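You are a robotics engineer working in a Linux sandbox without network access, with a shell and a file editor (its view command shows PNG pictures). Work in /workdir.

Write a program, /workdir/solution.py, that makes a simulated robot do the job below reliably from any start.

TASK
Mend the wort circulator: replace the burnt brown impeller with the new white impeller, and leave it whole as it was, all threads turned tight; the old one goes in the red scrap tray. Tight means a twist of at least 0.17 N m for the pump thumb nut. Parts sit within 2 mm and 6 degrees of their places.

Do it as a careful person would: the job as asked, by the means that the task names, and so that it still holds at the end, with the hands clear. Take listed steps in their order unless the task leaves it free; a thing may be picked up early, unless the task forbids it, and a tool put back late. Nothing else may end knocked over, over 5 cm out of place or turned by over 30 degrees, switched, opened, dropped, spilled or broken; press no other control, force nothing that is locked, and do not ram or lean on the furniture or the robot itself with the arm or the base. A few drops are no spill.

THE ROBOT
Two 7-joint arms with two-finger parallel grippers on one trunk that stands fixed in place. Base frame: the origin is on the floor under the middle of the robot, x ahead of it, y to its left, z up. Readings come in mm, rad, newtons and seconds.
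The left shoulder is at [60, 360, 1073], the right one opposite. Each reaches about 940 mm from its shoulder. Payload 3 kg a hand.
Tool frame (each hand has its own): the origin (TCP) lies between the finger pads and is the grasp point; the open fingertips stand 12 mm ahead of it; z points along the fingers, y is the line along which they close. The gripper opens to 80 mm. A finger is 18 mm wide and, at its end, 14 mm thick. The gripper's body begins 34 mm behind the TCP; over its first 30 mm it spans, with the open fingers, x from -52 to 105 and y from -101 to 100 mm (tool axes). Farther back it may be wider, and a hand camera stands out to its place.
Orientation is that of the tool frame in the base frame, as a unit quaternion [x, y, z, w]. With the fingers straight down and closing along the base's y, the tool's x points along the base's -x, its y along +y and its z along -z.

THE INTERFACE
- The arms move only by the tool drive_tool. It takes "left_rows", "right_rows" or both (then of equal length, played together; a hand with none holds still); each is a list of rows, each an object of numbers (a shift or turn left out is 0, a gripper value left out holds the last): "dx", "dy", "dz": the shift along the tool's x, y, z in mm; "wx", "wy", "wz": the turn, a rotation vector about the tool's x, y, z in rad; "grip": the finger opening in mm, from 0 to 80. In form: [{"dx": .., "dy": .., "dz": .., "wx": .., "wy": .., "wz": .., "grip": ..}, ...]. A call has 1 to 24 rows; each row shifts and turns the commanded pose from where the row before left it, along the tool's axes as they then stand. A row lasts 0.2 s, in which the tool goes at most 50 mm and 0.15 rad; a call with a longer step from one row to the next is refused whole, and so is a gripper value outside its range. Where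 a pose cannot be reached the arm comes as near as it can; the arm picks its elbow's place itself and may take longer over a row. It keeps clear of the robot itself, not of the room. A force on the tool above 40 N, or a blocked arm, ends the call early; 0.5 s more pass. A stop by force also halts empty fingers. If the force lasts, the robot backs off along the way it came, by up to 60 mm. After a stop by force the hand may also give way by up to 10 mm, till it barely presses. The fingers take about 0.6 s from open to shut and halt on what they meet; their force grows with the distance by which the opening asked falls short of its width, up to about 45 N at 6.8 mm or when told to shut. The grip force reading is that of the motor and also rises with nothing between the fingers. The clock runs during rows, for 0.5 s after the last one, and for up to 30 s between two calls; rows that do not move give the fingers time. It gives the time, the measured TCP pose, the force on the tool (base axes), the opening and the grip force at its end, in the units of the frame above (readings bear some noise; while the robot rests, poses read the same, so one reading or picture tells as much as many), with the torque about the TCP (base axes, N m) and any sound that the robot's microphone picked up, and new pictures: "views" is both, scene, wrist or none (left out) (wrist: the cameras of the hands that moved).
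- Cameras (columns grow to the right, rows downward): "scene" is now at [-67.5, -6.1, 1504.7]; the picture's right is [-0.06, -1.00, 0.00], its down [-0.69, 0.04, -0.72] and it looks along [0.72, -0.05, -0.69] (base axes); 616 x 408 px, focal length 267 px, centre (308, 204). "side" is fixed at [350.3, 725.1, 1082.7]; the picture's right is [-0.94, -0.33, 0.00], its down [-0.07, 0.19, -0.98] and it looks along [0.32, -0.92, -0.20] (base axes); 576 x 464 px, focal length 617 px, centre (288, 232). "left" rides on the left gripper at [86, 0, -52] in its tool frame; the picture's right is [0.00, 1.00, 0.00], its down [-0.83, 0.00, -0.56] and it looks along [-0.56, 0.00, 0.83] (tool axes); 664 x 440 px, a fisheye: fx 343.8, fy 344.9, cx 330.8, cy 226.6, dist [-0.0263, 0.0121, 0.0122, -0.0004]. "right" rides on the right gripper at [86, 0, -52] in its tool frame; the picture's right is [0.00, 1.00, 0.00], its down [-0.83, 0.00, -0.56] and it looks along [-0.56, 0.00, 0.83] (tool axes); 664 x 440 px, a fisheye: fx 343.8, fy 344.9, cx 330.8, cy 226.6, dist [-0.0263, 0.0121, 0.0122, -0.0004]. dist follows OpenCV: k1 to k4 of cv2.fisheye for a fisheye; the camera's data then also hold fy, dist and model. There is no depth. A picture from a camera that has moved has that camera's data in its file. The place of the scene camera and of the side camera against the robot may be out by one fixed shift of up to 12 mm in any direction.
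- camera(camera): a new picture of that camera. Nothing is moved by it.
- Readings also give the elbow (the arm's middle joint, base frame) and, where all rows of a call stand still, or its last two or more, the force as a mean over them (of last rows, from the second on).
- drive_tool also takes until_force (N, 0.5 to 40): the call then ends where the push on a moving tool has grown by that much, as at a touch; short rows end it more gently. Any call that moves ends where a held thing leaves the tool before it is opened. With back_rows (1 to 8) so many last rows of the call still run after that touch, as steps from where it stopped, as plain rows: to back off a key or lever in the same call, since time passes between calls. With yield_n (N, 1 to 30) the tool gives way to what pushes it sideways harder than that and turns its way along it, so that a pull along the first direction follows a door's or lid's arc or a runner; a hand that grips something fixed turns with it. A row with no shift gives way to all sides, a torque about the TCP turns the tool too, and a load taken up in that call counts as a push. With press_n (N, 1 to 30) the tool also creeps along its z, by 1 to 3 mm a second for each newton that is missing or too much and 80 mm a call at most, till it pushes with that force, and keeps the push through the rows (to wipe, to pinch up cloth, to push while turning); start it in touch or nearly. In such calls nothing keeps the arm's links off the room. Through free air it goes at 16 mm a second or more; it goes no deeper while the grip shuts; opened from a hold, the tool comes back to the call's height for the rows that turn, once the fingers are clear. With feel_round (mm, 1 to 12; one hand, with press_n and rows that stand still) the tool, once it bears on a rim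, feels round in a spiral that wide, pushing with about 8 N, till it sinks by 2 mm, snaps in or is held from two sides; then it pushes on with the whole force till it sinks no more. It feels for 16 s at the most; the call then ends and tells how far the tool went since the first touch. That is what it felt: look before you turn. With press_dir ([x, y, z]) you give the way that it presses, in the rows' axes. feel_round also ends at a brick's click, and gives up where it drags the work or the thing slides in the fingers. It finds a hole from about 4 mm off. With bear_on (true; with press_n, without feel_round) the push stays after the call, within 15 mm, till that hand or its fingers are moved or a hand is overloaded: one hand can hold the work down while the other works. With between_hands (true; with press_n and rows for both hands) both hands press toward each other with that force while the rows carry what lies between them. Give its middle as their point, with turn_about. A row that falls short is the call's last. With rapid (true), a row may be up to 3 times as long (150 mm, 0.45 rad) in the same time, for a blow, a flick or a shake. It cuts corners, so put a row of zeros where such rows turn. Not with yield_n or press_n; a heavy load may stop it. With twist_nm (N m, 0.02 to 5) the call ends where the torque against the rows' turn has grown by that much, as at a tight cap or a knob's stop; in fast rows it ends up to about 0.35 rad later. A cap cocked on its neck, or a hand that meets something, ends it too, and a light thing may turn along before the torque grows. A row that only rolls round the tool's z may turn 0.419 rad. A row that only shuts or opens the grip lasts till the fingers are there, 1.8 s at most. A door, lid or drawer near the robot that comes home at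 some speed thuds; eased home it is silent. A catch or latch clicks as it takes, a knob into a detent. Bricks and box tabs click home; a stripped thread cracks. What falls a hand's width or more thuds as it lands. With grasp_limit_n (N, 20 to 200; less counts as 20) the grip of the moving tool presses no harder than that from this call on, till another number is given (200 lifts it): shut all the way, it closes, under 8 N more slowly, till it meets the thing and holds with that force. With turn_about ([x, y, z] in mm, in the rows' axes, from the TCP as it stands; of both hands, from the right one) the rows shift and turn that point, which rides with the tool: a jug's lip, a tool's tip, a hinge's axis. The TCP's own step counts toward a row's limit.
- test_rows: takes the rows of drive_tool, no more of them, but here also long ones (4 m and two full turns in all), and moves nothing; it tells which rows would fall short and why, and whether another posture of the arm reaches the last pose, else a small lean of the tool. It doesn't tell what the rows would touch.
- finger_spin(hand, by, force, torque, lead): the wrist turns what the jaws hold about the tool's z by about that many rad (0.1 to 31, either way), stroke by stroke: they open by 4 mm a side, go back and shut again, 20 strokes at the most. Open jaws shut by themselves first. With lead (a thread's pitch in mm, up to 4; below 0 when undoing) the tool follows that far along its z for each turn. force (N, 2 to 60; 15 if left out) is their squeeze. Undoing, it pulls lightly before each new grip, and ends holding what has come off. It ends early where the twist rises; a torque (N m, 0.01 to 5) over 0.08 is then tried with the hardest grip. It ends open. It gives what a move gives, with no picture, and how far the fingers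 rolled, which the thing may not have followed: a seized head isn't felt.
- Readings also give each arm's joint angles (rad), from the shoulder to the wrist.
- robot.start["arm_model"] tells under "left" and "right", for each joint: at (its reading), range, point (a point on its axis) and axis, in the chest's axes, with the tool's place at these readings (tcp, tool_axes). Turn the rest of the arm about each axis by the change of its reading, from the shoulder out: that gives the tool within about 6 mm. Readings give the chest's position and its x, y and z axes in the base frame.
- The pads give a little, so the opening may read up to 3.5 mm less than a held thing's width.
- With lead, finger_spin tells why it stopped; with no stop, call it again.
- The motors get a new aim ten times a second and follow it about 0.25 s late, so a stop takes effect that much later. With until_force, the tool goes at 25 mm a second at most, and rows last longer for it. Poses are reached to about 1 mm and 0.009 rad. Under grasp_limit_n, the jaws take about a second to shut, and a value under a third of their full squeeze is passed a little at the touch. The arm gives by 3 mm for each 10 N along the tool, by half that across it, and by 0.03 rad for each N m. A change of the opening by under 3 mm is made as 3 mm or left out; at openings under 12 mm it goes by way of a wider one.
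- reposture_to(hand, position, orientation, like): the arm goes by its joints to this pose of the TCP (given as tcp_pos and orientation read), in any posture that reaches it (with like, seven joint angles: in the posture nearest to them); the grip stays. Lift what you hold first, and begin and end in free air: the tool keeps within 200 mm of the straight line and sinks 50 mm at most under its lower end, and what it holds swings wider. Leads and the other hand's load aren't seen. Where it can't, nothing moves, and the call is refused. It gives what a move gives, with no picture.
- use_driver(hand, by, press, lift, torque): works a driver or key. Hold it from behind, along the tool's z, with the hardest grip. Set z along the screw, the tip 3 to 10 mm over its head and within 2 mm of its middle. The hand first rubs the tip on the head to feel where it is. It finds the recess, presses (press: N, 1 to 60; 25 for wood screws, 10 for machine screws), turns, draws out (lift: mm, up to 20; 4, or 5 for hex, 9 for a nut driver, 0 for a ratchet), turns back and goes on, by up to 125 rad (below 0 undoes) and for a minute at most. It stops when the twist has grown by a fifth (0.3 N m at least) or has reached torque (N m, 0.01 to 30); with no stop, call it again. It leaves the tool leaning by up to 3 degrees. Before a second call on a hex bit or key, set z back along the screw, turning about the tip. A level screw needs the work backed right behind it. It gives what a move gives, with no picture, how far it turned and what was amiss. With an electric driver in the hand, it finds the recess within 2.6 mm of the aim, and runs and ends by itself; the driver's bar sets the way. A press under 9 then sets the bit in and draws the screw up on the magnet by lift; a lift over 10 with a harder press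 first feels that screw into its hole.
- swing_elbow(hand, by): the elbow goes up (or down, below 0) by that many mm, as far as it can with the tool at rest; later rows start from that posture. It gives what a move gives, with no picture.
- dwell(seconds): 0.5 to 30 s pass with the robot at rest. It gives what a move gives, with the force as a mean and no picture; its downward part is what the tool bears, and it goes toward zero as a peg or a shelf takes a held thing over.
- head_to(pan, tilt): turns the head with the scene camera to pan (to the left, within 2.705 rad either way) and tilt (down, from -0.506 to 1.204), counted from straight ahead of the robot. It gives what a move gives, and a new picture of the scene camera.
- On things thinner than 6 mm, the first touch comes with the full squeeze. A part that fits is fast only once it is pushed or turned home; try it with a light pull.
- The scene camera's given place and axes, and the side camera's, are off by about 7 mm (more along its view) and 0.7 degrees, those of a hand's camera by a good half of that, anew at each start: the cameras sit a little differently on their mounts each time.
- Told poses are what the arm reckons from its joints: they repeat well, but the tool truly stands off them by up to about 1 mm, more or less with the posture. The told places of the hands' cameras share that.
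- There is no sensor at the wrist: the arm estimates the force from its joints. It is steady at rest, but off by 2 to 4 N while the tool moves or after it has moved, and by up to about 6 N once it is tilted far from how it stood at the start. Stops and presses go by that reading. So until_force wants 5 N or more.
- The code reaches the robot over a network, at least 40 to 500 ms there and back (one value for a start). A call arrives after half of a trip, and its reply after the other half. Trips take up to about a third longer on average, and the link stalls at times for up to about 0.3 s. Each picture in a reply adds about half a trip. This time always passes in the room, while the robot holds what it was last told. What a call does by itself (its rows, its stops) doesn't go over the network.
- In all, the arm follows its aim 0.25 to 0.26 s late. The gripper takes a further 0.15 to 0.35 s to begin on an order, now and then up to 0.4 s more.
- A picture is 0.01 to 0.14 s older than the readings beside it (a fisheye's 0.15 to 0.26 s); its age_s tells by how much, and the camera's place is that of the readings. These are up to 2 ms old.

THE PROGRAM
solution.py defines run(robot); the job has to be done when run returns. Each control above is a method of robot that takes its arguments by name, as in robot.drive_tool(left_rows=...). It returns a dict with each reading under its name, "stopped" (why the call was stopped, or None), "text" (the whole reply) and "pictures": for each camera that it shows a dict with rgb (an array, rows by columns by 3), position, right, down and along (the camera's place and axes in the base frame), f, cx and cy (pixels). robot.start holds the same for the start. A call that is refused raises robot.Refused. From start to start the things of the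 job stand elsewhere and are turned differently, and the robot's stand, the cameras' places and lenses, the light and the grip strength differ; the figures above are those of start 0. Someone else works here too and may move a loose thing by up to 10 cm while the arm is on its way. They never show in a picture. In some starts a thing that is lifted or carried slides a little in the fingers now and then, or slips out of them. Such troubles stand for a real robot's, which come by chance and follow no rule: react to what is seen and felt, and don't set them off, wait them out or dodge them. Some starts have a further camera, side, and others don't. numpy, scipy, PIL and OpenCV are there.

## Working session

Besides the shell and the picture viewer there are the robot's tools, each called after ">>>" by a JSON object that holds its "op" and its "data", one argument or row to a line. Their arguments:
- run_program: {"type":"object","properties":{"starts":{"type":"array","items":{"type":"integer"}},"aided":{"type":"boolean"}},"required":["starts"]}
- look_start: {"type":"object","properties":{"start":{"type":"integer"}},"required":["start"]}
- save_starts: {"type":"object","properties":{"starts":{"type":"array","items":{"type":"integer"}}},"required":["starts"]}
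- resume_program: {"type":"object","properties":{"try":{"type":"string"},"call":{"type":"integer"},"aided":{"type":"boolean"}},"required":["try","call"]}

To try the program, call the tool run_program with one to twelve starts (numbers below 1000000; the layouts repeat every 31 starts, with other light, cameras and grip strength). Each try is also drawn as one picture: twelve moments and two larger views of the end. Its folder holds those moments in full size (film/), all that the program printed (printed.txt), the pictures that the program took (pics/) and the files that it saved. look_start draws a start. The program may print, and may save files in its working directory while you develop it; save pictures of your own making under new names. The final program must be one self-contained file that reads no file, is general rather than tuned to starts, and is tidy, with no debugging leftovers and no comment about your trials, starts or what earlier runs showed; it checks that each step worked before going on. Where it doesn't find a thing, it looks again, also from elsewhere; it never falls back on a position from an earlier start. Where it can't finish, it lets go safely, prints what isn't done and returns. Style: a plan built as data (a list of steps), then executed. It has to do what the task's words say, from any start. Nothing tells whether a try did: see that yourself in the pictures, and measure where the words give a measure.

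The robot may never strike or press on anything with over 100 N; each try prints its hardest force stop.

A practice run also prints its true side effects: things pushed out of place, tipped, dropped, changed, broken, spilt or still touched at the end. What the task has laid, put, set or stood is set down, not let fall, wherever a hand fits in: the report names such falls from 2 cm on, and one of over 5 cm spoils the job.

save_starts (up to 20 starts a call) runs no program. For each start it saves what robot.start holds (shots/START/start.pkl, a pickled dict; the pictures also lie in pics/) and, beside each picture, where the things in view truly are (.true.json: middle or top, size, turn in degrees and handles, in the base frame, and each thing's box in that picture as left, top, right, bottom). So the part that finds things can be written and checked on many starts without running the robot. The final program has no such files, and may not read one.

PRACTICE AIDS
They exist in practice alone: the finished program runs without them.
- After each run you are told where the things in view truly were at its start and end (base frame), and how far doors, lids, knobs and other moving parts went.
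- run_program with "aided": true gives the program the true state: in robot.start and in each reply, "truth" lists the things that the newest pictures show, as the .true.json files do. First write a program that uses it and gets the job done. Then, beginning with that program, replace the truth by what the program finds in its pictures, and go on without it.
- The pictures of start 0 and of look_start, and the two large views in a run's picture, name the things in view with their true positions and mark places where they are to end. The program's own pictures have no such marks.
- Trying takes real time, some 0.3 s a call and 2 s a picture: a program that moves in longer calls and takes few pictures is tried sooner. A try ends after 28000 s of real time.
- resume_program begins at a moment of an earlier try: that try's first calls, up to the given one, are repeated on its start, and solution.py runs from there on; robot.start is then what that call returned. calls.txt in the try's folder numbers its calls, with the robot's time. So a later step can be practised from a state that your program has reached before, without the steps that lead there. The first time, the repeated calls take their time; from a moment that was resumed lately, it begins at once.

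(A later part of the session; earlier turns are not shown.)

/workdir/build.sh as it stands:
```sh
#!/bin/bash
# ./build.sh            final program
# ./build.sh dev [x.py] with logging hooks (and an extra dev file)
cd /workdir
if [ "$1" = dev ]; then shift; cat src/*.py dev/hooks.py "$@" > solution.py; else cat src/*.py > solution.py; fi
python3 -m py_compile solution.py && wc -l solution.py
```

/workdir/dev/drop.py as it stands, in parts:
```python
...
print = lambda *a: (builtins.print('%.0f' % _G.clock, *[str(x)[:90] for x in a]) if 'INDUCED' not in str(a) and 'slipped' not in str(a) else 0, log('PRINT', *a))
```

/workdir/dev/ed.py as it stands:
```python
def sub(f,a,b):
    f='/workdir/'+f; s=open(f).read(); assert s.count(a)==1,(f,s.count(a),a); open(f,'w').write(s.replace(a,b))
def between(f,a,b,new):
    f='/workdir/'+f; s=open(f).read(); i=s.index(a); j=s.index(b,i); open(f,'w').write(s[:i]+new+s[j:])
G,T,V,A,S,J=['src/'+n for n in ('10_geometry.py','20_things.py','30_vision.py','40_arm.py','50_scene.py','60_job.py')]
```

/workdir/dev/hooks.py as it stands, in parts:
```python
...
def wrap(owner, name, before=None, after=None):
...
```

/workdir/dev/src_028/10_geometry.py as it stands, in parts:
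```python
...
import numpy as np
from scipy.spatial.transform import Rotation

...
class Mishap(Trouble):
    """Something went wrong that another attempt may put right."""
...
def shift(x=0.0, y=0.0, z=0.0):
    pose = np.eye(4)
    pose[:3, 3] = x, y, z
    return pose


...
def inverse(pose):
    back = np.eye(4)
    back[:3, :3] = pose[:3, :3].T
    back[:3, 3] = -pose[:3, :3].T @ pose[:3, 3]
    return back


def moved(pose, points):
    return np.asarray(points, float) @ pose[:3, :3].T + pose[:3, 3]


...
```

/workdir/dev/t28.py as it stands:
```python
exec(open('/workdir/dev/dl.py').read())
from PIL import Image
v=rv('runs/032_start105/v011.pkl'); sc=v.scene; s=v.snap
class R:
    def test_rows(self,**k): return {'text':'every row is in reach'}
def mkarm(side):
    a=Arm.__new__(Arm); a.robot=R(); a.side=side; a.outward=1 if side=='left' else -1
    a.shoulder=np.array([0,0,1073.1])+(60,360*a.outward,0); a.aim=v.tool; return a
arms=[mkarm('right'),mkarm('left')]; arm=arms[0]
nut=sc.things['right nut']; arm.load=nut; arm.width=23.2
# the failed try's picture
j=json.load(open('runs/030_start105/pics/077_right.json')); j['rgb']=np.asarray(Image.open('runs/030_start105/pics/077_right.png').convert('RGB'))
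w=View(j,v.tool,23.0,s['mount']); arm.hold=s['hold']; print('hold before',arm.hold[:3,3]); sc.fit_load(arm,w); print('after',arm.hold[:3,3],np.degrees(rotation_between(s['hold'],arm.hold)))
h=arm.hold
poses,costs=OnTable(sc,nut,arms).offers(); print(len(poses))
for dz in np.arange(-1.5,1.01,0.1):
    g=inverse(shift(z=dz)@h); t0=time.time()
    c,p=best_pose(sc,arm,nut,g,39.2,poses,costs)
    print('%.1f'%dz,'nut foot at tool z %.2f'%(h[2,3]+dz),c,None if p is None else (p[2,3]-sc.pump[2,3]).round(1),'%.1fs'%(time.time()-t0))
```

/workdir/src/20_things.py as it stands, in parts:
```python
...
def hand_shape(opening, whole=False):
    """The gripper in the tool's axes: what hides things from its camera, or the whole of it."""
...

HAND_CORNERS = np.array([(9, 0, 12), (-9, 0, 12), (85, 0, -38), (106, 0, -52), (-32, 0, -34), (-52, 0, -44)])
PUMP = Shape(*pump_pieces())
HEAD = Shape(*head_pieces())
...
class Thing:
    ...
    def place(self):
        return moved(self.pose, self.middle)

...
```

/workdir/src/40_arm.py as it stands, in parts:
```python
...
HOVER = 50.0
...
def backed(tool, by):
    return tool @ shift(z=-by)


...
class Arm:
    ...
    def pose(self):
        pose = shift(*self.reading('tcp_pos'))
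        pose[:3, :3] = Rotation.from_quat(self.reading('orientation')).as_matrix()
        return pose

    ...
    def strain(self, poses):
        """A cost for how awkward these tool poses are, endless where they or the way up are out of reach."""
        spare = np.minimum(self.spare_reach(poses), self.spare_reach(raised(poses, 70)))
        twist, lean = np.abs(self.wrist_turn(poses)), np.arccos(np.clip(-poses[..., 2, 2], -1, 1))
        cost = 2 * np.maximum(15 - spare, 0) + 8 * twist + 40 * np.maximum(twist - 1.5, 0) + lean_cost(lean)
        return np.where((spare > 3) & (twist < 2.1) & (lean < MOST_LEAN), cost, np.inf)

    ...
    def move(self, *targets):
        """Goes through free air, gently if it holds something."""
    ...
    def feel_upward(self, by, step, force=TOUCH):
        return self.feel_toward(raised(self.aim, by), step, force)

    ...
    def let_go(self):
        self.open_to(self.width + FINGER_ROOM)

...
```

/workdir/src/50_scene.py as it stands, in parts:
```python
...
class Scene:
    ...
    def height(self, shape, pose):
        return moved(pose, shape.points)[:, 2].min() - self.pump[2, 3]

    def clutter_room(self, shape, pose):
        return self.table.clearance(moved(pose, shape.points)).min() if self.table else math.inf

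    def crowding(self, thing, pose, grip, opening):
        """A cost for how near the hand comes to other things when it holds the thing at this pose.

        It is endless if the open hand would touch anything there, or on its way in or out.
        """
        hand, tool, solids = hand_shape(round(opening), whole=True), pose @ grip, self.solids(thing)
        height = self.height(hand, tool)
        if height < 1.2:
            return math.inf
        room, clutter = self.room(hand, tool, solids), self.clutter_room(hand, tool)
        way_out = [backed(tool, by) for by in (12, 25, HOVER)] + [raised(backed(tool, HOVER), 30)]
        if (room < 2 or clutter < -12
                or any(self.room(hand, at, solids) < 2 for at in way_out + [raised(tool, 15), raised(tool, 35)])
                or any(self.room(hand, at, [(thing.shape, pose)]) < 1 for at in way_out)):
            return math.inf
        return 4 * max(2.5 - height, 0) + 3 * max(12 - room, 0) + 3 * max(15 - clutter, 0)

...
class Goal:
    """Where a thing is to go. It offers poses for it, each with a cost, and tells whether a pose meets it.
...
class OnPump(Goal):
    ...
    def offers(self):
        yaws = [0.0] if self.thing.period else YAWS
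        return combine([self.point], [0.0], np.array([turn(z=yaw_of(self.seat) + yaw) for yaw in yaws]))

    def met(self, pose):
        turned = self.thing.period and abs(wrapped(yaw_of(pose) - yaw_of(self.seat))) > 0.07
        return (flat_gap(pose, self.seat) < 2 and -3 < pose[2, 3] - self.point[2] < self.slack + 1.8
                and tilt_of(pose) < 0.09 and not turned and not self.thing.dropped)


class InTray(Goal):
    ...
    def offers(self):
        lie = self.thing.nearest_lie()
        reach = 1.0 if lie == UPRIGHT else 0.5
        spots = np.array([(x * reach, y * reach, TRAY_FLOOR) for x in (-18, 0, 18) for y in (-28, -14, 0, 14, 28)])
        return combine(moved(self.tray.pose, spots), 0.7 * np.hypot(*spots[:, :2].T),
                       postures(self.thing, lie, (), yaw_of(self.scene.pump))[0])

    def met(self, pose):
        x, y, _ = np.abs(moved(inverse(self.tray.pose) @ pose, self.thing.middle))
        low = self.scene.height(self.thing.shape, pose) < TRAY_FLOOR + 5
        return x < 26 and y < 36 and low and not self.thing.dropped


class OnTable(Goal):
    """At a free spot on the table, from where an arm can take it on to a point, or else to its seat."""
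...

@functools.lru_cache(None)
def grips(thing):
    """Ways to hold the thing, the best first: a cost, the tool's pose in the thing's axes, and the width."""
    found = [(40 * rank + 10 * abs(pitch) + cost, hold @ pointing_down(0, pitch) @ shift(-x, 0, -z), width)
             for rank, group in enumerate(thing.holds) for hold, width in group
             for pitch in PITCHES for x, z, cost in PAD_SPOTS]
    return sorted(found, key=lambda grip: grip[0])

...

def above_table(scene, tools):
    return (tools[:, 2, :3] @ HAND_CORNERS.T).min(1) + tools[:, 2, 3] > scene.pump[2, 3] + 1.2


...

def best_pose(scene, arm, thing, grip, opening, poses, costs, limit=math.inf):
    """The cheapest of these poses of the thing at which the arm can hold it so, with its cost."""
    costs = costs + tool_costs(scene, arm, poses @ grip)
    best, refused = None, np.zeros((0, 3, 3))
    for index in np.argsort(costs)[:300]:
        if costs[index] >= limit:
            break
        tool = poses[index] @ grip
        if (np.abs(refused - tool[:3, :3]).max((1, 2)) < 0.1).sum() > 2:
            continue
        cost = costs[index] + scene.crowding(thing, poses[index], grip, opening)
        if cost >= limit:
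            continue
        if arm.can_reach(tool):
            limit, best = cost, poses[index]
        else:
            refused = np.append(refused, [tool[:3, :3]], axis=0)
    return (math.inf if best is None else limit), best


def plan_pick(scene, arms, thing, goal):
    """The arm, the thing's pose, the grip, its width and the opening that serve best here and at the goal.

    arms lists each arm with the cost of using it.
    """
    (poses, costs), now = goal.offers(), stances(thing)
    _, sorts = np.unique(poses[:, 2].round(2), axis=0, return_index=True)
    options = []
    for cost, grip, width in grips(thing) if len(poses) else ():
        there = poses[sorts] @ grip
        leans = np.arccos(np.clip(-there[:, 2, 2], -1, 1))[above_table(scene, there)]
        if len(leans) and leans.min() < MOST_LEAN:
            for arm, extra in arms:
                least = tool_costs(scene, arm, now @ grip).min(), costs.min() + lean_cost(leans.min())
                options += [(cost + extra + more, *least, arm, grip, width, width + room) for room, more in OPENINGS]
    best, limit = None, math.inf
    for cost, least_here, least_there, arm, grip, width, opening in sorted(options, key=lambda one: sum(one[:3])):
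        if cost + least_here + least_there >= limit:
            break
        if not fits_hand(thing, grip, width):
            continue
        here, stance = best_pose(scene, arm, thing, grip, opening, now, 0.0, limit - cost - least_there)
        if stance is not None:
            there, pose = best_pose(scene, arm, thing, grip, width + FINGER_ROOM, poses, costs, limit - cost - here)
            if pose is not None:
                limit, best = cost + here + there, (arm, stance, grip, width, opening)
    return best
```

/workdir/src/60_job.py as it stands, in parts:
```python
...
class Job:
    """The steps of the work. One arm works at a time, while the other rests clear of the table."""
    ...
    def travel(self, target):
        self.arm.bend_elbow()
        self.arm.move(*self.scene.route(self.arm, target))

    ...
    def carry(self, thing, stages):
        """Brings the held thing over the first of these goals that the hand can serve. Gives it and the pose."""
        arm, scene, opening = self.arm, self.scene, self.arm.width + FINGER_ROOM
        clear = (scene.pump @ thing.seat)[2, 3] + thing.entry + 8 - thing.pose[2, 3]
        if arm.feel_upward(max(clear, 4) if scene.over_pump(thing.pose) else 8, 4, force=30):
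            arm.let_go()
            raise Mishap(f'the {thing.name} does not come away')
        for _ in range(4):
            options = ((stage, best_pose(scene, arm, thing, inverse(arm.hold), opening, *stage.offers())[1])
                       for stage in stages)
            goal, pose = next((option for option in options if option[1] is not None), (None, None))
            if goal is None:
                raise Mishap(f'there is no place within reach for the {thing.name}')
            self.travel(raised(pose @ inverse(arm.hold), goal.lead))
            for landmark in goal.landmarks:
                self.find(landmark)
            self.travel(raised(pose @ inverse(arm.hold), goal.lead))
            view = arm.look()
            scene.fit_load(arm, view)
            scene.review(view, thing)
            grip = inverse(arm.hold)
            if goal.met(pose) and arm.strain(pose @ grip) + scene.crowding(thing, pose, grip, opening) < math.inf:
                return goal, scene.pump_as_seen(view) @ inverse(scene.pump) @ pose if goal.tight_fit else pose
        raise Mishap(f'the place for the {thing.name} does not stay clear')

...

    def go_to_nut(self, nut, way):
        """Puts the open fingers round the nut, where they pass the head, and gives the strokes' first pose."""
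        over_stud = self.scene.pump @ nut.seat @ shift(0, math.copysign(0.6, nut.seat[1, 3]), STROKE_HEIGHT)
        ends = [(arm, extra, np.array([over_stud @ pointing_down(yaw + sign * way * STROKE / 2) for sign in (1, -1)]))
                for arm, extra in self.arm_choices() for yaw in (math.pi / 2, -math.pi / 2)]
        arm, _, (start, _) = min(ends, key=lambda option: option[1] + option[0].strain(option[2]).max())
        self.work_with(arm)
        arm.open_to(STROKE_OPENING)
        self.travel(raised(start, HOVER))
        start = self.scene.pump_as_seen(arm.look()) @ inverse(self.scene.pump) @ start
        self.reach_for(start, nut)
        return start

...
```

```bash
cd /workdir && python3 - <<'EOF'
exec(open('/workdir/dev/ed.py').read())
sub(G,"from scipy.spatial.transform import Rotation","from scipy.spatial import ConvexHull\nfrom scipy.spatial.transform import Rotation")
sub(T,"""HAND_CORNERS = np.array([(9, 0, 12), (-9, 0, 12), (85, 0, -38), (106, 0, -52), (-32, 0, -34), (-52, 0, -44)])
""","""@functools.lru_cache(None)
def hand_corners(opening):
    points = hand_shape(opening, whole=True).points
    return points[ConvexHull(points).vertices]


""")
sub(S,"""        height = self.height(hand, tool)
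        if height < 1.2:
            return math.inf
        room, clutter = self.room(hand, tool, solids), self.clutter_room(hand, tool)
""","""        height, room, clutter = self.height(hand, tool), self.room(hand, tool, solids), self.clutter_room(hand, tool)
""")
between(S,"def above_table(","def best_pose(",'''def above_table(scene, tools, opening):
    return (tools[:, 2, :3] @ hand_corners(round(opening)).T).min(1) + tools[:, 2, 3] > scene.pump[2, 3] + 1.2


def tool_costs(scene, arm, tools, opening):
    """How awkward these tool poses are. It is better to have the camera on the robot's side."""
    costs, clear = np.full(len(tools), np.inf), above_table(scene, tools, opening)
    costs[clear] = arm.strain(tools[clear]) + 6 * (1 + tools[clear, :2, 0] @ scene.pump[:2, 0])
    return costs


''')
sub(S,"costs = costs + tool_costs(scene, arm, poses @ grip)","costs = costs + tool_costs(scene, arm, poses @ grip, opening)")
sub(S,"[above_table(scene, there)]","[above_table(scene, there, width)]")
sub(S,"least = tool_costs(scene, arm, now @ grip).min(), costs.min()","least = tool_costs(scene, arm, now @ grip, width).min(), costs.min()")
sub(J,"""                raise Mishap(f'there is no place within reach for the {thing.name}')
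""","""                self.lay_aside(thing)
                raise Mishap(f'no place suits the {thing.name} as it is held')
""")
sub(J,"""            grip = inverse(arm.hold)
            if goal.met(pose) and arm.strain(pose @ grip) + scene.crowding(thing, pose, grip, opening) < math.inf:
""","""            cost, _ = best_pose(scene, arm, thing, inverse(arm.hold), opening, pose[None], 0.0)
            if goal.met(pose) and cost < math.inf:
""")
sub(J,"""    def go_to_nut(self""",'''    def lay_aside(self, thing):
        """Lowers the held thing, just as it hangs, onto a free spot of the table, to be taken up anew."""
        arm, scene = self.arm, self.scene
        poses, costs = OnTable(scene, thing, [arm], thing.place()).offers()
        x, y, _ = moved(poses[costs.argmin()], thing.middle) - thing.place()
        self.travel(shift(x, y, max(Goal.lead - scene.height(thing.shape, thing.pose), 0)) @ arm.aim)
        arm.feel_upward(-scene.height(thing.shape, thing.pose) - 5, 3)
        arm.let_go()
        thing.dropped = True
        arm.move(backed(arm.aim, HOVER))

    def go_to_nut(self''')
EOF
sed -i 's/t28/t28/' dev/t28.py; python3 dev/t28.py | sed -n 1,30p | cut -c1-80; python3 - <<'EOF'
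exec(open('/workdir/dev/dl.py').read())
print(len(hand_corners(39)))
EOF
time python3 dev/t14.py '028_start5*' | head -60; cat dev/drop.py
```

```text
hold before [ 0.32 -0.09 14.52]
after [-1.    0.01 13.27] [0.01 0.17 0.  ]
13584
-1.5 nut foot at tool z 11.77 110.58525135090737 5.0 0.0s
-1.4 nut foot at tool z 11.87 110.58524469689849 5.0 0.0s
-1.3 nut foot at tool z 11.97 110.58523804288092 5.0 0.0s
-1.2 nut foot at tool z 12.07 110.58523138885465 5.0 0.0s
-1.1 nut foot at tool z 12.17 110.58522473481972 5.0 0.0s
-1.0 nut foot at tool z 12.27 110.58521808077609 5.0 0.0s
-0.9 nut foot at tool z 12.37 110.58521142672377 5.0 0.0s
-0.8 nut foot at tool z 12.47 110.58520477266278 5.0 0.0s
-0.7 nut foot at tool z 12.57 110.58519811859308 5.0 0.0s
-0.6 nut foot at tool z 12.67 110.58519146451471 5.0 0.0s
-0.5 nut foot at tool z 12.77 110.58518481042765 5.0 0.0s
-0.4 nut foot at tool z 12.87 110.5851781563319 5.0 0.0s
-0.3 nut foot at tool z 12.97 110.58517150222748 5.0 0.0s
-0.2 nut foot at tool z 13.07 110.58516484811436 5.0 0.1s
-0.1 nut foot at tool z 13.17 110.58515819399256 5.0 0.0s
0.0 nut foot at tool z 13.27 110.58515153986207 5.0 0.0s
0.1 nut foot at tool z 13.37 110.5851448857229 5.0 0.0s
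0.2 nut foot at tool z 13.47 35.622864861169134 0.0 0.5s
0.3 nut foot at tool z 13.57 35.22286835481559 0.0 0.4s
0.4 nut foot at tool z 13.67 34.822871848453815 0.0 0.4s
0.5 nut foot at tool z 13.77 34.4228753420829 0.0 0.3s
0.6 nut foot at tool z 13.87 34.02287883570375 0.0 0.3s
0.7 nut foot at tool z 13.97 33.622882329315914 0.0 0.2s
0.8 nut foot at tool z 14.07 33.22288582291894 0.0 0.2s
0.9 nut foot at tool z 14.17 32.82288931651374 0.0 0.2s
1.0 nut foot at tool z 14.27 32.42289281009939 0.0 0.1s
49
-- 50
right nut    OnTable right [  0. -52.  87.] y90 l0 -> [ -40. -164.   15.] y15 l0 cost 30 0.9s [[ 75. 132. 148.]]
left nut     OnTable right [-0. 52. 87.] y90 l0 -> [-88. 124.  15.] y-0 l0 cost 60 1.4s [[ 48.  84. 232.]]
head         OnTable right [  0.  -0. 108.] y30 l0 -> [  -8. -292.   42.] y-0 l0 cost 74 2.0s [[ 67. 116.  84.]]
old impeller InTray  left [ 0.  0. 92.] y-30 l0 -> [ 22. 274.  60.] y45 l-0 cost 9 1.2s 
-- 51
right nut    OnTable right [  0. -52.  87.] y90 l0 -> [ -56. -148.   15.] y-0 l-0 cost 47 1.3s [[ 40. 108. 160.]]
left nut     OnTable right [ 0. 52. 87.] y90 l0 -> [ 24. 140.  15.] y30 l-0 cost 32 0.7s [[ 51. 188. 159.]]
head         OnTable right [  0.   0. 108.] y30 l-0 -> [ -24. -340.   42.] y-15 l0 cost 101 2.0s [[62. 96. 72.]]

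# ======== DEV: induced drops, like the natural ones ========
_rng = None
_drops = {}
_drive = Arm.drive
DROP_P, SEED = 0.5, 0
wrap(Job, 'do', before=lambda job, st: _drops.clear())
def _dropping(arm, rows, **options):
    global _rng
    if _rng is None: _rng = np.random.default_rng(int(abs(arm.readings['left_tcp_pos'][0]) * 10) + SEED)
    thing = arm.load
    if thing and not options and len(rows) >= 10 and not _drops:
        _drops[thing.name] = 1
        if _rng.random() < DROP_P:
            off_pump = _G.job.scene.over_pump(thing.pose)
            if off_pump and thing.shape is NUT: k = int(_rng.integers(max(len(rows) - 9, 2), len(rows) - 1))
            else: k = int(_rng.integers(1 if off_pump else 3, min(len(rows) - 3, 13)))
            _drive(arm, rows[:k])
            if thing.shape is not HEAD and _rng.random() < (0.75 if thing.shape is NUT else 0.4):
                _drive(arm, [{'wy': float(_rng.choice([-1, 1]) * _rng.uniform(0.02, 0.09))}] * 4)
            arm.load = None
            more = [dict(r) for r in rows[k:k + 4]]; more[0]['grip'] = arm.width + 10
            print('INDUCED', thing.name, fthing(thing.pose))
            _drive(arm, more)
            arm.load = thing
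            _drive(arm, [{'grip': 0.0}])
            raise Mishap('INDUCED: caught again')
    return _drive(arm, rows, **options)
Arm.drive = _dropping
print = lambda *a: (builtins.print('%.0f' % _G.clock, *[str(x)[:90] for x in a]) if 'INDUCED' not in str(a) and 'slipped' not in str(a) else 0, log('PRINT', *a))
real	0m16.489s
user	0m18.012s
sys	0m0.094s
```

```bash
cd /workdir && cat > dev/noplace.py <<'EOF'

# ======== DEV: the first carry of each step finds no place ========
_once = {}
wrap(Job, 'do', before=lambda job, st: _once.clear())
_carry, _best_pose = Job.carry, best_pose
def _failing_carry(job, thing, stages):
    if not _once:
        _once['x'] = 1
        stages = []
    return _carry(job, thing, stages)
Job.carry = _failing_carry
EOF
./build.sh dev dev/noplace.py
```

```text
1813 solution.py
```

>>> {"op": "run_program", "data": {
  "starts": [105,7,20,29],
  "aided": true
}}

```text
start 105: the program ran to its end; ended at 1195 s after 449 calls; force stops 0; side effects: none; picture: runs/033_start105/film.png
truly, at the start (base frame, mm): white impeller middle [704.0, -321.0, 773.0], turned -152.0 degrees; steel pump head middle [731.0, 0.0, 837.0], turned -90.0 degrees; pump thumb nut middle [745.0, 52.0, 825.0], turned -90.0 degrees; pump thumb nut middle [745.0, -52.0, 825.0], turned -90.0 degrees; red scrap tray top [657.0, 260.0, 749.0], turned -96.0 degrees; red scrap tray middle [657.0, 260.0, 760.0], turned -96.0 degrees
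truly, at the end (base frame, mm): white impeller middle [745.0, 0.0, 809.0], turned -123.0 degrees; steel pump head middle [731.0, 0.0, 837.0], turned -90.0 degrees; pump thumb nut middle [745.0, 52.0, 825.0], turned 117.0 degrees; pump thumb nut middle [745.0, -52.0, 825.0], turned 63.0 degrees; burnt brown impeller middle [628.0, 247.0, 777.0], turned -60.0 degrees; red scrap tray top [657.0, 260.0, 749.0], turned -96.0 degrees
217 set the right nut aside: no place suits the right nut as it is held
384 set the left nut aside: no place suits the left nut as it is held
418 set the head aside: no place suits the head as it is held
494 put the old impeller in the tray: no place suits the old impeller as it is held
557 fit the new impeller: no place suits the new impeller as it is held
621 put the head back: no place suits the head as it is held
693 put the right nut on its stud: no place suits the right nut as it is held
744 put the left nut on its stud: no place suits the left nut as it is held
1195 Done: the new impeller is in, the pump is whole and tight, and the old impeller is in the tray.

start 7: the program ran to its end; ended at 1241 s after 425 calls; force stops 0; side effects: none; picture: runs/033_start7/film.png
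truly, at the start (base frame, mm): white impeller middle [592.0, 12.0, 773.0], turned -33.0 degrees; steel pump head middle [681.0, 0.0, 837.0], turned -90.0 degrees; pump thumb nut middle [695.0, 52.0, 825.0], turned -90.0 degrees; pump thumb nut middle [695.0, -52.0, 825.0], turned -90.0 degrees; red scrap tray top [696.0, 214.0, 749.0], turned -117.0 degrees; red scrap tray middle [696.0, 214.0, 760.0], turned -117.0 degrees; clamp carton middle [890.0, 300.0, 760.0], turned -96.0 degrees
truly, at the end (base frame, mm): white impeller middle [695.0, 0.0, 809.0], turned -36.0 degrees; steel pump head middle [681.0, 0.0, 837.0], turned -91.0 degrees; pump thumb nut middle [695.0, 52.0, 825.0], turned 50.0 degrees; pump thumb nut middle [695.0, -52.0, 825.0], turned 81.0 degrees; burnt brown impeller middle [661.0, 212.0, 777.0], turned -61.0 degrees; red scrap tray top [696.0, 214.0, 749.0], turned -117.0 degrees
228 set the right nut aside: no place suits the right nut as it is held
404 set the left nut aside: no place suits the left nut as it is held
441 set the head aside: no place suits the head as it is held
484 put the old impeller in the tray: no place suits the old impeller as it is held
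556 fit the new impeller: no place suits the new impeller as it is held
633 put the head back: no place suits the head as it is held
710 put the right nut on its stud: no place suits the right nut as it is held
771 put the left nut on its stud: no place suits the left nut as it is held
1241 Done: the new impeller is in, the pump is whole and tight, and the old impeller is in the tray.

start 20: the program ran to its end; ended at 1538 s after 653 calls; force stops 0; side effects: none; picture: runs/033_start20/film.png
truly, at the start (base frame, mm): white impeller middle [713.0, -295.0, 773.0], turned -141.0 degrees; steel pump head middle [681.0, -100.0, 837.0], turned -90.0 degrees; pump thumb nut middle [695.0, -48.0, 825.0], turned -90.0 degrees; pump thumb nut middle [695.0, -152.0, 825.0], turned -90.0 degrees; red scrap tray top [633.0, 163.0, 749.0], turned -103.0 degrees; red scrap tray middle [633.0, 163.0, 760.0], turned -103.0 degrees; clamp carton middle [890.0, 200.0, 760.0], turned -96.0 degrees; washer carton middle [905.0, 115.0, 756.0], turned -82.0 degrees; cleaning powder tub middle [980.0, 45.0, 782.0], turned -90.0 degrees; seal pot middle [990.0, 130.0, 767.0], turned -90.0 degrees; grease tin middle [975.0, 210.0, 762.0], turned -90.0 degrees
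truly, at the end (base frame, mm): white impeller middle [695.0, -101.0, 809.0], turned -130.0 degrees; steel pump head middle [682.0, -100.0, 837.0], turned -90.0 degrees; pump thumb nut middle [695.0, -48.0, 825.0], turned -171.0 degrees; pump thumb nut middle [695.0, -152.0, 825.0], turned 118.0 degrees; burnt brown impeller middle [631.0, 162.0, 777.0], turned -52.0 degrees; red scrap tray top [633.0, 163.0, 749.0], turned -103.0 degrees
237 set the right nut aside: no place suits the right nut as it is held
411 set the left nut aside: no place suits the left nut as it is held
451 set the head aside: no place suits the head as it is held
490 put the old impeller in the tray: no place suits the old impeller as it is held
554 fit the new impeller: no place suits the new impeller as it is held
636 put the head back: no place suits the head as it is held
713 put the right nut on its stud: no place suits the right nut as it is held
785 put the left nut on its stud: the left nut slipped out of the fingers
1538 Done: the new impeller is in, the pump is whole and tight, and the old impeller is in the tray.

start 29: the program ran to its end; ended at 1244 s after 526 calls; force stops 0; side effects: none; picture: runs/033_start29/film.png
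truly, at the start (base frame, mm): white impeller middle [817.0, -274.0, 773.0], turned 48.0 degrees; steel pump head middle [781.0, -100.0, 837.0], turned -90.0 degrees; pump thumb nut middle [795.0, -48.0, 825.0], turned -90.0 degrees; pump thumb nut middle [795.0, -152.0, 825.0], turned -90.0 degrees; red scrap tray top [849.0, 153.0, 749.0], turned -105.0 degrees; red scrap tray middle [849.0, 153.0, 760.0], turned -105.0 degrees
truly, at the end (base frame, mm): white impeller middle [795.0, -101.0, 809.0], turned 63.0 degrees; steel pump head middle [781.0, -100.0, 837.0], turned -90.0 degrees; pump thumb nut middle [795.0, -48.0, 825.0], turned 148.0 degrees; pump thumb nut middle [795.0, -152.0, 825.0], turned 107.0 degrees; burnt brown impeller middle [816.0, 144.0, 777.0], turned -97.0 degrees; red scrap tray top [849.0, 153.0, 749.0], turned -105.0 degrees
219 set the right nut aside: no place suits the right nut as it is held
389 set the left nut aside: no place suits the left nut as it is held
425 set the head aside: no place suits the head as it is held
507 put the old impeller in the tray: no place suits the old impeller as it is held
572 fit the new impeller: no place suits the new impeller as it is held
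647 put the head back: no place suits the head as it is held
718 put the right nut on its stud: no place suits the right nut as it is held
777 put the left nut on its stud: no place suits the left nut as it is held
1244 Done: the new impeller is in, the pump is whole and tight, and the old impeller is in the tray.
```

```bash
cd /workdir; awk '/put the left nut on its stud/{f=1} f' runs/033_start20/log.txt | grep -v '^ *[0-9.]* *#' | cut -c1-200 | head -120
```

```text
 759.3 ===  put the left nut on its stud
 761.0  view v040 right [  0.5 -50.6 141.9] y89 l0 r0.0
 761.0   confirm left nut False [0 0 0 0] [ 25.1 138.7  -0. ] yaw0.1 tilt0.0 | err [0.8 0.7 0.6] true yaw 38.0 tilt 0 0.3s
 766.4  view v041 right [-24.7 139.  184.6] y-0 l0 r0.1
 766.4   confirm left nut True [87 87 87 55] [ 24.9 138.3  -0. ] yaw0.1 tilt0.0 | err [0.6 0.3 0.6] true yaw 38.0 tilt 0 1.5s
 766.4  plan left nut OnPump  ('right', '[ 24.9 138.3  15. ] y30 l0 r0.0', 'grip', array([-0.,  0., 15.])) 0.4s
 772.0  view v042 right [ 25.1 138.2  64.9] y30 l0 r0.1
 772.0   confirm left nut True [78 78 77 45] [ 25.  138.8  -0. ] yaw30.0 tilt0.0 | err [0.7 0.7 0.6] true yaw 38.0 tilt 0 1.0s
 784.7 PRINT put the left nut on its stud: the left nut slipped out of the fingers
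 785.6  view v043 right [ 24.  139.7 101.1] y30 l0 r0.1
 785.6   confirm left nut False [0 0 8 6] [ 23.8 139.6  56.7] yaw30.0 tilt0.1  0.4s
 789.6  view v044 right [-26.3 139.2 185.5] y0 l-0 r-0.2
 789.6   confirm left nut False [ 0  0 18  0] [ 23.8 139.6  56.7] yaw30.0 tilt0.1  0.5s
 792.9  view v045 right [-66.  189.5 220.3] y0 l-0 r-0.2
 792.9   seek left nut True [53  0  0] [ 33.2 105.5  -0.2] yaw0.1 tilt0.0  0.6s
 792.9  plan left nut OnPump  ('right', '[ 32.8 107.2  18.7] y105 l12 r-0.0', 'grip', array([ 1.8,  0. , 18.8])) 2.4s
 804.6  view v046 right [ 30.3 117.3  68.4] y105 l12 r0.1
 804.6   confirm left nut True [19 24 70 55] [ 36.2 105.7  16. ] yaw-179.9 tilt180.0  1.1s
 807.2  view v047 right [ 30.3 117.3  68.4] y105 l12 r0.1
 807.2   confirm left nut True [70 71 70 56] [ 36.2 105.7  16. ] yaw-179.9 tilt180.0  1.2s
 807.2  plan left nut OnTable (0, 0) None 0.3s
 807.2  plan left nut OnTable (54, 0) None 0.7s
 807.2    test_rows left hand would fall short: row 5, 6 (row 5: the arm would meet the other arm; short by 71.0 mm and 0.175 rad; no clear posture reaches the last pose 
 807.2    test_rows left hand would fall short: row 5, 6 (row 5: the arm would meet the other arm; short by 22.0 mm and 0.07 rad; no clear posture reaches the last pose f
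 807.2    test_rows left hand would fall short: row 6, 7 (row 6: the arm would meet the other arm; short by 51.0 mm and 0.175 rad; no clear posture reaches the last pose 
 807.2    test_rows left hand would fall short: row 5, 6 (row 5: the arm would meet the other arm; short by 104.0 mm and 0.227 rad; no clear posture reaches the last pose
 807.2    test_rows left hand would fall short: row 5, 6 (row 5: the arm would meet the other arm; short by 94.0 mm and 0.227 rad; no clear posture reaches the last pose 
 807.2    test_rows left hand would fall short: row 5, 6 (row 5: the arm would meet the other arm; short by 91.0 mm and 0.262 rad; no clear posture reaches the last pose 
 807.2    test_rows left hand would fall short: row 5, 6, 7 (row 5: the arm would meet the other arm; short by 18.0 mm and 0.052 rad; no clear posture reaches the last po
 807.2    test_rows left hand would fall short: row 6, 7 (row 6: the arm would meet the other arm; short by 92.0 mm and 0.349 rad; no clear posture reaches the last pose 
 807.2    test_rows left hand would fall short: row 6 (row 6: the arm would meet the other arm; short by 97.0 mm and 0.262 rad; no clear posture reaches the last pose fro
 807.2    test_rows left hand would fall short: row 5, 6 (row 5: the arm would meet the other arm; short by 4.0 mm and 0.017 rad; no clear posture reaches the last pose f
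 807.2    test_rows left hand would fall short: row 6, 7 (row 6: the arm would meet the other arm; short by 41.0 mm and 0.14 rad; no clear posture reaches the last pose f
 807.2    test_rows left hand would fall short: row 5, 6 (row 5: the arm would meet the other arm; short by 88.0 mm and 0.209 rad; no clear posture reaches the last pose 
 807.2    test_rows left hand would fall short: row 5, 6 (row 5: the arm would meet the other arm; short by 72.0 mm and 0.209 rad; no clear posture reaches the last pose 
 807.2    test_rows left hand would fall short: row 6, 7 (row 6: the arm would meet the other arm; short by 61.0 mm and 0.209 rad; no clear posture reaches the last pose 
 807.2    test_rows left hand would fall short: row 4, 5, 6 (row 4: the arm would meet the other arm; short by 4.0 mm and 0.017 rad; no clear posture reaches the last pos
 807.2    test_rows left hand would fall short: row 5, 6 (row 5: the arm would meet the other arm; short by 107.0 mm and 0.262 rad; no clear posture reaches the last pose
 807.2    test_rows left hand would fall short: row 4, 5, 6 (row 4: the arm would meet the other arm; short by 4.0 mm and 0.017 rad; no clear posture reaches the last pos
 807.2    test_rows left hand would fall short: row 5, 6, 7 (row 5: the arm would meet the other arm; short by 26.0 mm and 0.087 rad; no clear posture reaches the last po
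 807.2    test_rows left hand would fall short: row 4, 5, 6 (row 4: the arm would meet the other arm; short by 6.0 mm and 0.017 rad; no clear posture reaches the last pos
 807.2    test_rows left hand would fall short: row 5, 6 (row 5: the arm would meet the other arm; short by 110.0 mm and 0.349 rad; no clear posture reaches the last pose
 807.2    test_rows left hand would fall short: row 4, 5, 6 (row 4: the arm would meet the other arm; short by 33.0 mm and 0.07 rad; no clear posture reaches the last pos
 807.2    test_rows left hand would fall short: row 4, 5, 6 (row 4: the arm would meet the other arm; short by 28.0 mm and 0.07 rad; no clear posture reaches the last pos
 807.2    test_rows left hand would fall short: row 4, 5, 6 (row 4: the arm would meet the other arm; short by 40.0 mm and 0.105 rad; no clear posture reaches the last po
 807.2    test_rows left hand would fall short: row 4, 5, 6 (row 4: the arm would meet the other arm; short by 28.0 mm and 0.07 rad; no clear posture reaches the last pos
 807.2    test_rows left hand would fall short: row 4, 5, 6 (row 4: the arm would meet the other arm; short by 39.0 mm and 0.105 rad; no clear posture reaches the last po
 807.2    test_rows left hand would fall short: row 4, 5, 6 (row 4: the arm would meet the other arm; short by 25.0 mm and 0.052 rad; no clear posture reaches the last po
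 807.2    test_rows left hand would fall short: row 5, 6, 7 (row 5: the arm would meet the other arm; short by 66.0 mm and 0.175 rad; no clear posture reaches the last po
 807.2    test_rows left hand would fall short: row 5, 6 (row 5: the arm would meet the other arm; short by 99.0 mm and 0.297 rad; no clear posture reaches the last pose 
 807.2  plan left nut OnTable (90, 0) ('right', '[ 35.4 107.1  18.5] y120 l42 r0.0', 'grip', array([-1.6,  0. , -2.5])) 4.6s
 832.0  view v048 right [ 18.5 136.3  56.3] y120 l42 r-0.1
 832.0   confirm left nut False [ 0  0 32 32] [ 36.2 105.7  16. ] yaw-59.9 tilt180.0  1.1s
 836.7  view v049 right [ 12.3 131.6  94.8] y104 l36 r0.0
 836.7   confirm left nut True [62 64 62 61] [ 36.1 105.6  16. ] yaw-59.9 tilt180.0  1.2s
 840.6    REPOSTURE heard None [0.726, 1.257, -0.101, 0.578, -0.464, 1.602, -1.072]
 863.9  view v050 right [ -56.5 -160.    84.9] y90 l-28 r0.1
 863.9   load left nut moved [-1.  -0.1  0.1] [-0.1 -0.1 -0. ] agree 0.69 | err [-0.2  0.7  1. ] true yaw -12.0 tilt 110
 863.9  carry left nut OnTable [ -56.  -157.9   16.4] yaw-90.0 tilt110.0
 877.2  view v051 right [ -56.3 -185.    63.5] y90 l-28 r0.1
 877.2   confirm left nut True [ 0  0 73 73] [ -31.  -145.4   12.2] yaw86.2 tilt90.5 | err [0.8 3.6 0.8] true yaw 176.0 tilt 90 1.3s
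 877.2  plan left nut OnTable (0, 0) ('right', '[ -32.2 -162.2   17.8] y-94 l49 r0.0', 'grip', array([-5.7,  0. , 16.8])) 7.8s
 921.5  view v052 right [ -35.1 -200.3   50.6] y-94 l49 r0.1
 921.5   confirm left nut False [42 41 45 41] [ -31.  -145.4   12.2] yaw85.9 tilt90.5 | err [0.8 3.6 0.8] true yaw 176.0 tilt 90 0.9s
 928.9  view v053 right [ -81.5 -156.8  185.4] y-0 l0 r0.0
 928.9   confirm left nut False [41 42 47 46] [ -31.  -145.4   12.2] yaw85.9 tilt90.5 | err [0.8 3.6 0.8] true yaw 176.0 tilt 90 1.4s
 933.1  view v054 right [-121.4 -106.5  220.4] y-0 l0 r0.0
 933.1   seek left nut True [51 51 33] [ -32.5 -165.7   10.9] yaw83.8 tilt89.4 | err [ 0.7 -0.8 -0.4] true yaw 176.0 tilt 90 5.5s
 940.0  view v055 right [-121.5 -106.5  220.4] y-0 l0 r0.0
 940.0   confirm left nut True [55 48 53 38] [ -32.2 -165.4   11.2] yaw-95.0 tilt90.4 | err [ 0.9 -0.4 -0.3] true yaw 176.0 tilt 90 1.4s
 940.0  plan left nut OnTable (0, 0) None 0.6s
 940.0  plan left nut OnTable (90, 0) ('right', '[ -31.2 -154.9   15.6] y85 l0 r0.0', 'grip', array([-4.5,  0. , 10.5])) 0.9s
 948.0  view v056 right [ -31.  -155.1   65.5] y84 l0 r-0.1
 948.0   confirm left nut True [69 70 71 69] [ -32.3 -165.    11.8] yaw-116.0 tilt90.0 | err [ 0.7 -0.1  0.4] true yaw 176.0 tilt 90 0.9s
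 967.9  view v057 right [-87.5 140.2  82.2] y105 l-1 r-0.3
 967.9   load left nut moved [ 0.  -0.1 -0.6] [-0.3  0.  -0. ] agree 0.64 | err [-0.2  0.9  0.9] true yaw -165.0 tilt 90
 967.9  carry left nut OnTable [-85.3 129.9  11.6] yaw105.0 tilt90.0
 979.8    test_rows left hand would fall short: row 4, 5 (row 4: the arm would meet the other arm; short by 12.0 mm and 0.035 rad; no clear posture reaches the last pose 
 979.8    test_rows left hand would fall short: row 5 (row 5: the arm would meet the other arm; short by 75.0 mm and 0.175 rad; no clear posture reaches the last pose fro
 979.8    test_rows left hand would fall short: row 5 (row 5: the arm would meet the other arm; short by 74.0 mm and 0.175 rad; no clear posture reaches the last pose fro
 979.8    test_rows left hand would fall short: row 5 (row 5: the arm would meet the other arm; short by 110.0 mm and 0.262 rad; no clear posture reaches the last pose fr
 979.8    test_rows left hand would fall short: row 4, 5 (row 4: the arm would meet the other arm; short by 12.0 mm and 0.035 rad; no clear posture reaches the last pose 
 979.8    test_rows left hand would fall short: row 5 (row 5: the arm would meet the other arm; short by 75.0 mm and 0.175 rad; no clear posture reaches the last pose fro
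 979.8    test_rows left hand would fall short: row 5 (row 5: the arm would meet the other arm; short by 74.0 mm and 0.175 rad; no clear posture reaches the last pose fro
 979.8    test_rows left hand would fall short: row 5 (row 5: the arm would meet the other arm; short by 110.0 mm and 0.262 rad; no clear posture reaches the last pose fr
 979.8  plan left nut OnTable (0, 0) ('right', '[-88.5 141.7  19.9] y-75 l-12 r-0.0', 'grip', array([ 8.3,  0. , 12.3])) 3.1s
 997.6  view v058 right [-91.8 152.1  69.2] y-75 l-12 r-0.2
 997.6   confirm left nut True [12 11 85 58] [-92.3 127.4  11.7] yaw-75.1 tilt90.3 | err [ 0.3 -0.8  0.3] true yaw -165.0 tilt 90 0.8s
 997.6    test_rows left hand would fall short: row 3, 4, 5 (row 3: the arm would meet the other arm; short by 104.0 mm and 0.244 rad; no clear posture reaches the last p
 997.6    test_rows left hand would fall short: row 3, 4, 5 (row 3: the arm would meet the other arm; short by 101.0 mm and 0.244 rad; no clear posture reaches the last p
 997.6    test_rows left hand would fall short: row 3, 4, 5 (row 3: the arm would meet the other arm; short by 100.0 mm and 0.244 rad; no clear posture reaches the last p
 997.6    test_rows left hand would fall short: row 3, 4, 5 (row 3: the arm would meet the other arm; short by 102.0 mm and 0.244 rad; no clear posture reaches the last p
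 997.6    test_rows left hand would fall short: row 3, 4, 5 (row 3: the arm would meet the other arm; short by 104.0 mm and 0.244 rad; no clear posture reaches the last p
 997.6    test_rows left hand would fall short: row 3, 4, 5 (row 3: the arm would meet the other arm; short by 101.0 mm and 0.244 rad; no clear posture reaches the last p
 997.6    test_rows left hand would fall short: row 3, 4, 5 (row 3: the arm would meet the other arm; short by 100.0 mm and 0.244 rad; no clear posture reaches the last p
 997.6    test_rows left hand would fall short: row 3, 4, 5 (row 3: the arm would meet the other arm; short by 102.0 mm and 0.244 rad; no clear posture reaches the last p
 997.6  plan left nut OnTable (0, 0) ('right', '[-95.5 139.3  20. ] y-75 l-12 r0.0', 'grip', array([ 8.3,  0. , 12.3])) 2.5s
1010.2  view v059 right [-99.5 149.5  68.7] y-75 l-12 r0.0
1010.2   confirm left nut True [87 87 87 56] [-92.8 127.7  11.7] yaw104.8 tilt90.5 | err [-0.1 -0.5  0.2] true yaw -165.0 tilt 90 0.8s
1034.0  view v060 right [ -68.  -154.4   87. ] y-60 l58 r-0.2
1034.0   load left nut moved [-2.6 -0.   2. ] [ 0.  -0.5  0. ] agree 0.87 | err [ 0.9 -0.4  0.2] true yaw 136.0 tilt 21
1034.0  carry left nut OnTable [ -70.2 -151.1    7.7] yaw-60.0 tilt20.0
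1047.8  view v061 right [ -46.3 -191.3   44.8] y-60 l58 r0.1
1047.8   confirm left nut True [ 6 17 84 49] [ -69.9 -155.1   -0. ] yaw0.1 tilt0.0 | err [ 1.5 -1.1  0.6] true yaw 135.0 tilt 0 1.3s
1047.8  plan left nut OnPump  ('right', '[ -69.9 -155.1   15. ] y15 l-0 r0.0', 'grip', array([-0.,  0., 15.])) 0.5s
1056.2  view v062 right [ -70.2 -155.7   65.1] y15 l0 r-0.1
1056.2   confirm left nut True [82 84 83 44] [ -70.  -154.3   -0. ] yaw15.1 tilt0.0 | err [ 1.4 -0.3  0.6] true yaw 135.0 tilt 0 1.0s
1076.8  view v063 right [  0.   53.2 113.9] y90 l0 r0.5
1076.8   load left nut moved [-0.3 -0.  -0.3] [ 0.   0.2 -0. ] agree 0.68 | err [0.7 1.  0.5] true yaw -149.0 tilt 1
1076.8   pump as seen [-0.1  1.   0.3] yaw0.0 tilt0.0
1076.8  carry left nut OnPump [-0.2 53.  72.3] yaw90.0 tilt0.0
1085.4  view v064 right [ -0.4  53.7 142.9] y90 l0 r0.4
1085.4   confirm left nut True [73 76] [-0.3 52.1 78.2] yaw90.0 tilt0.0 | err [0.3 0.  0.8] true yaw -150.0 tilt 0 0.1s
1085.4 ===  tighten the right nut
1091.5  view v065 right [ -0.2 -51.8 140.8] y113 l-0 r0.0
1091.5   pump as seen [-0.2  0.9 -0.3] yaw-0.0 tilt0.0
1306.2  view v066 right [-29.9 -51.4 165.2] y-0 l-0 r0.1
1306.2   pump as seen [ 0.3 -0.1 -0. ] yaw0.0 tilt0.0
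1306.2   height right nut -0.26 | err [ 0.9 -0.1  0.3] true yaw 118.0 tilt 0
1306.2 ===  tighten the left nut
```

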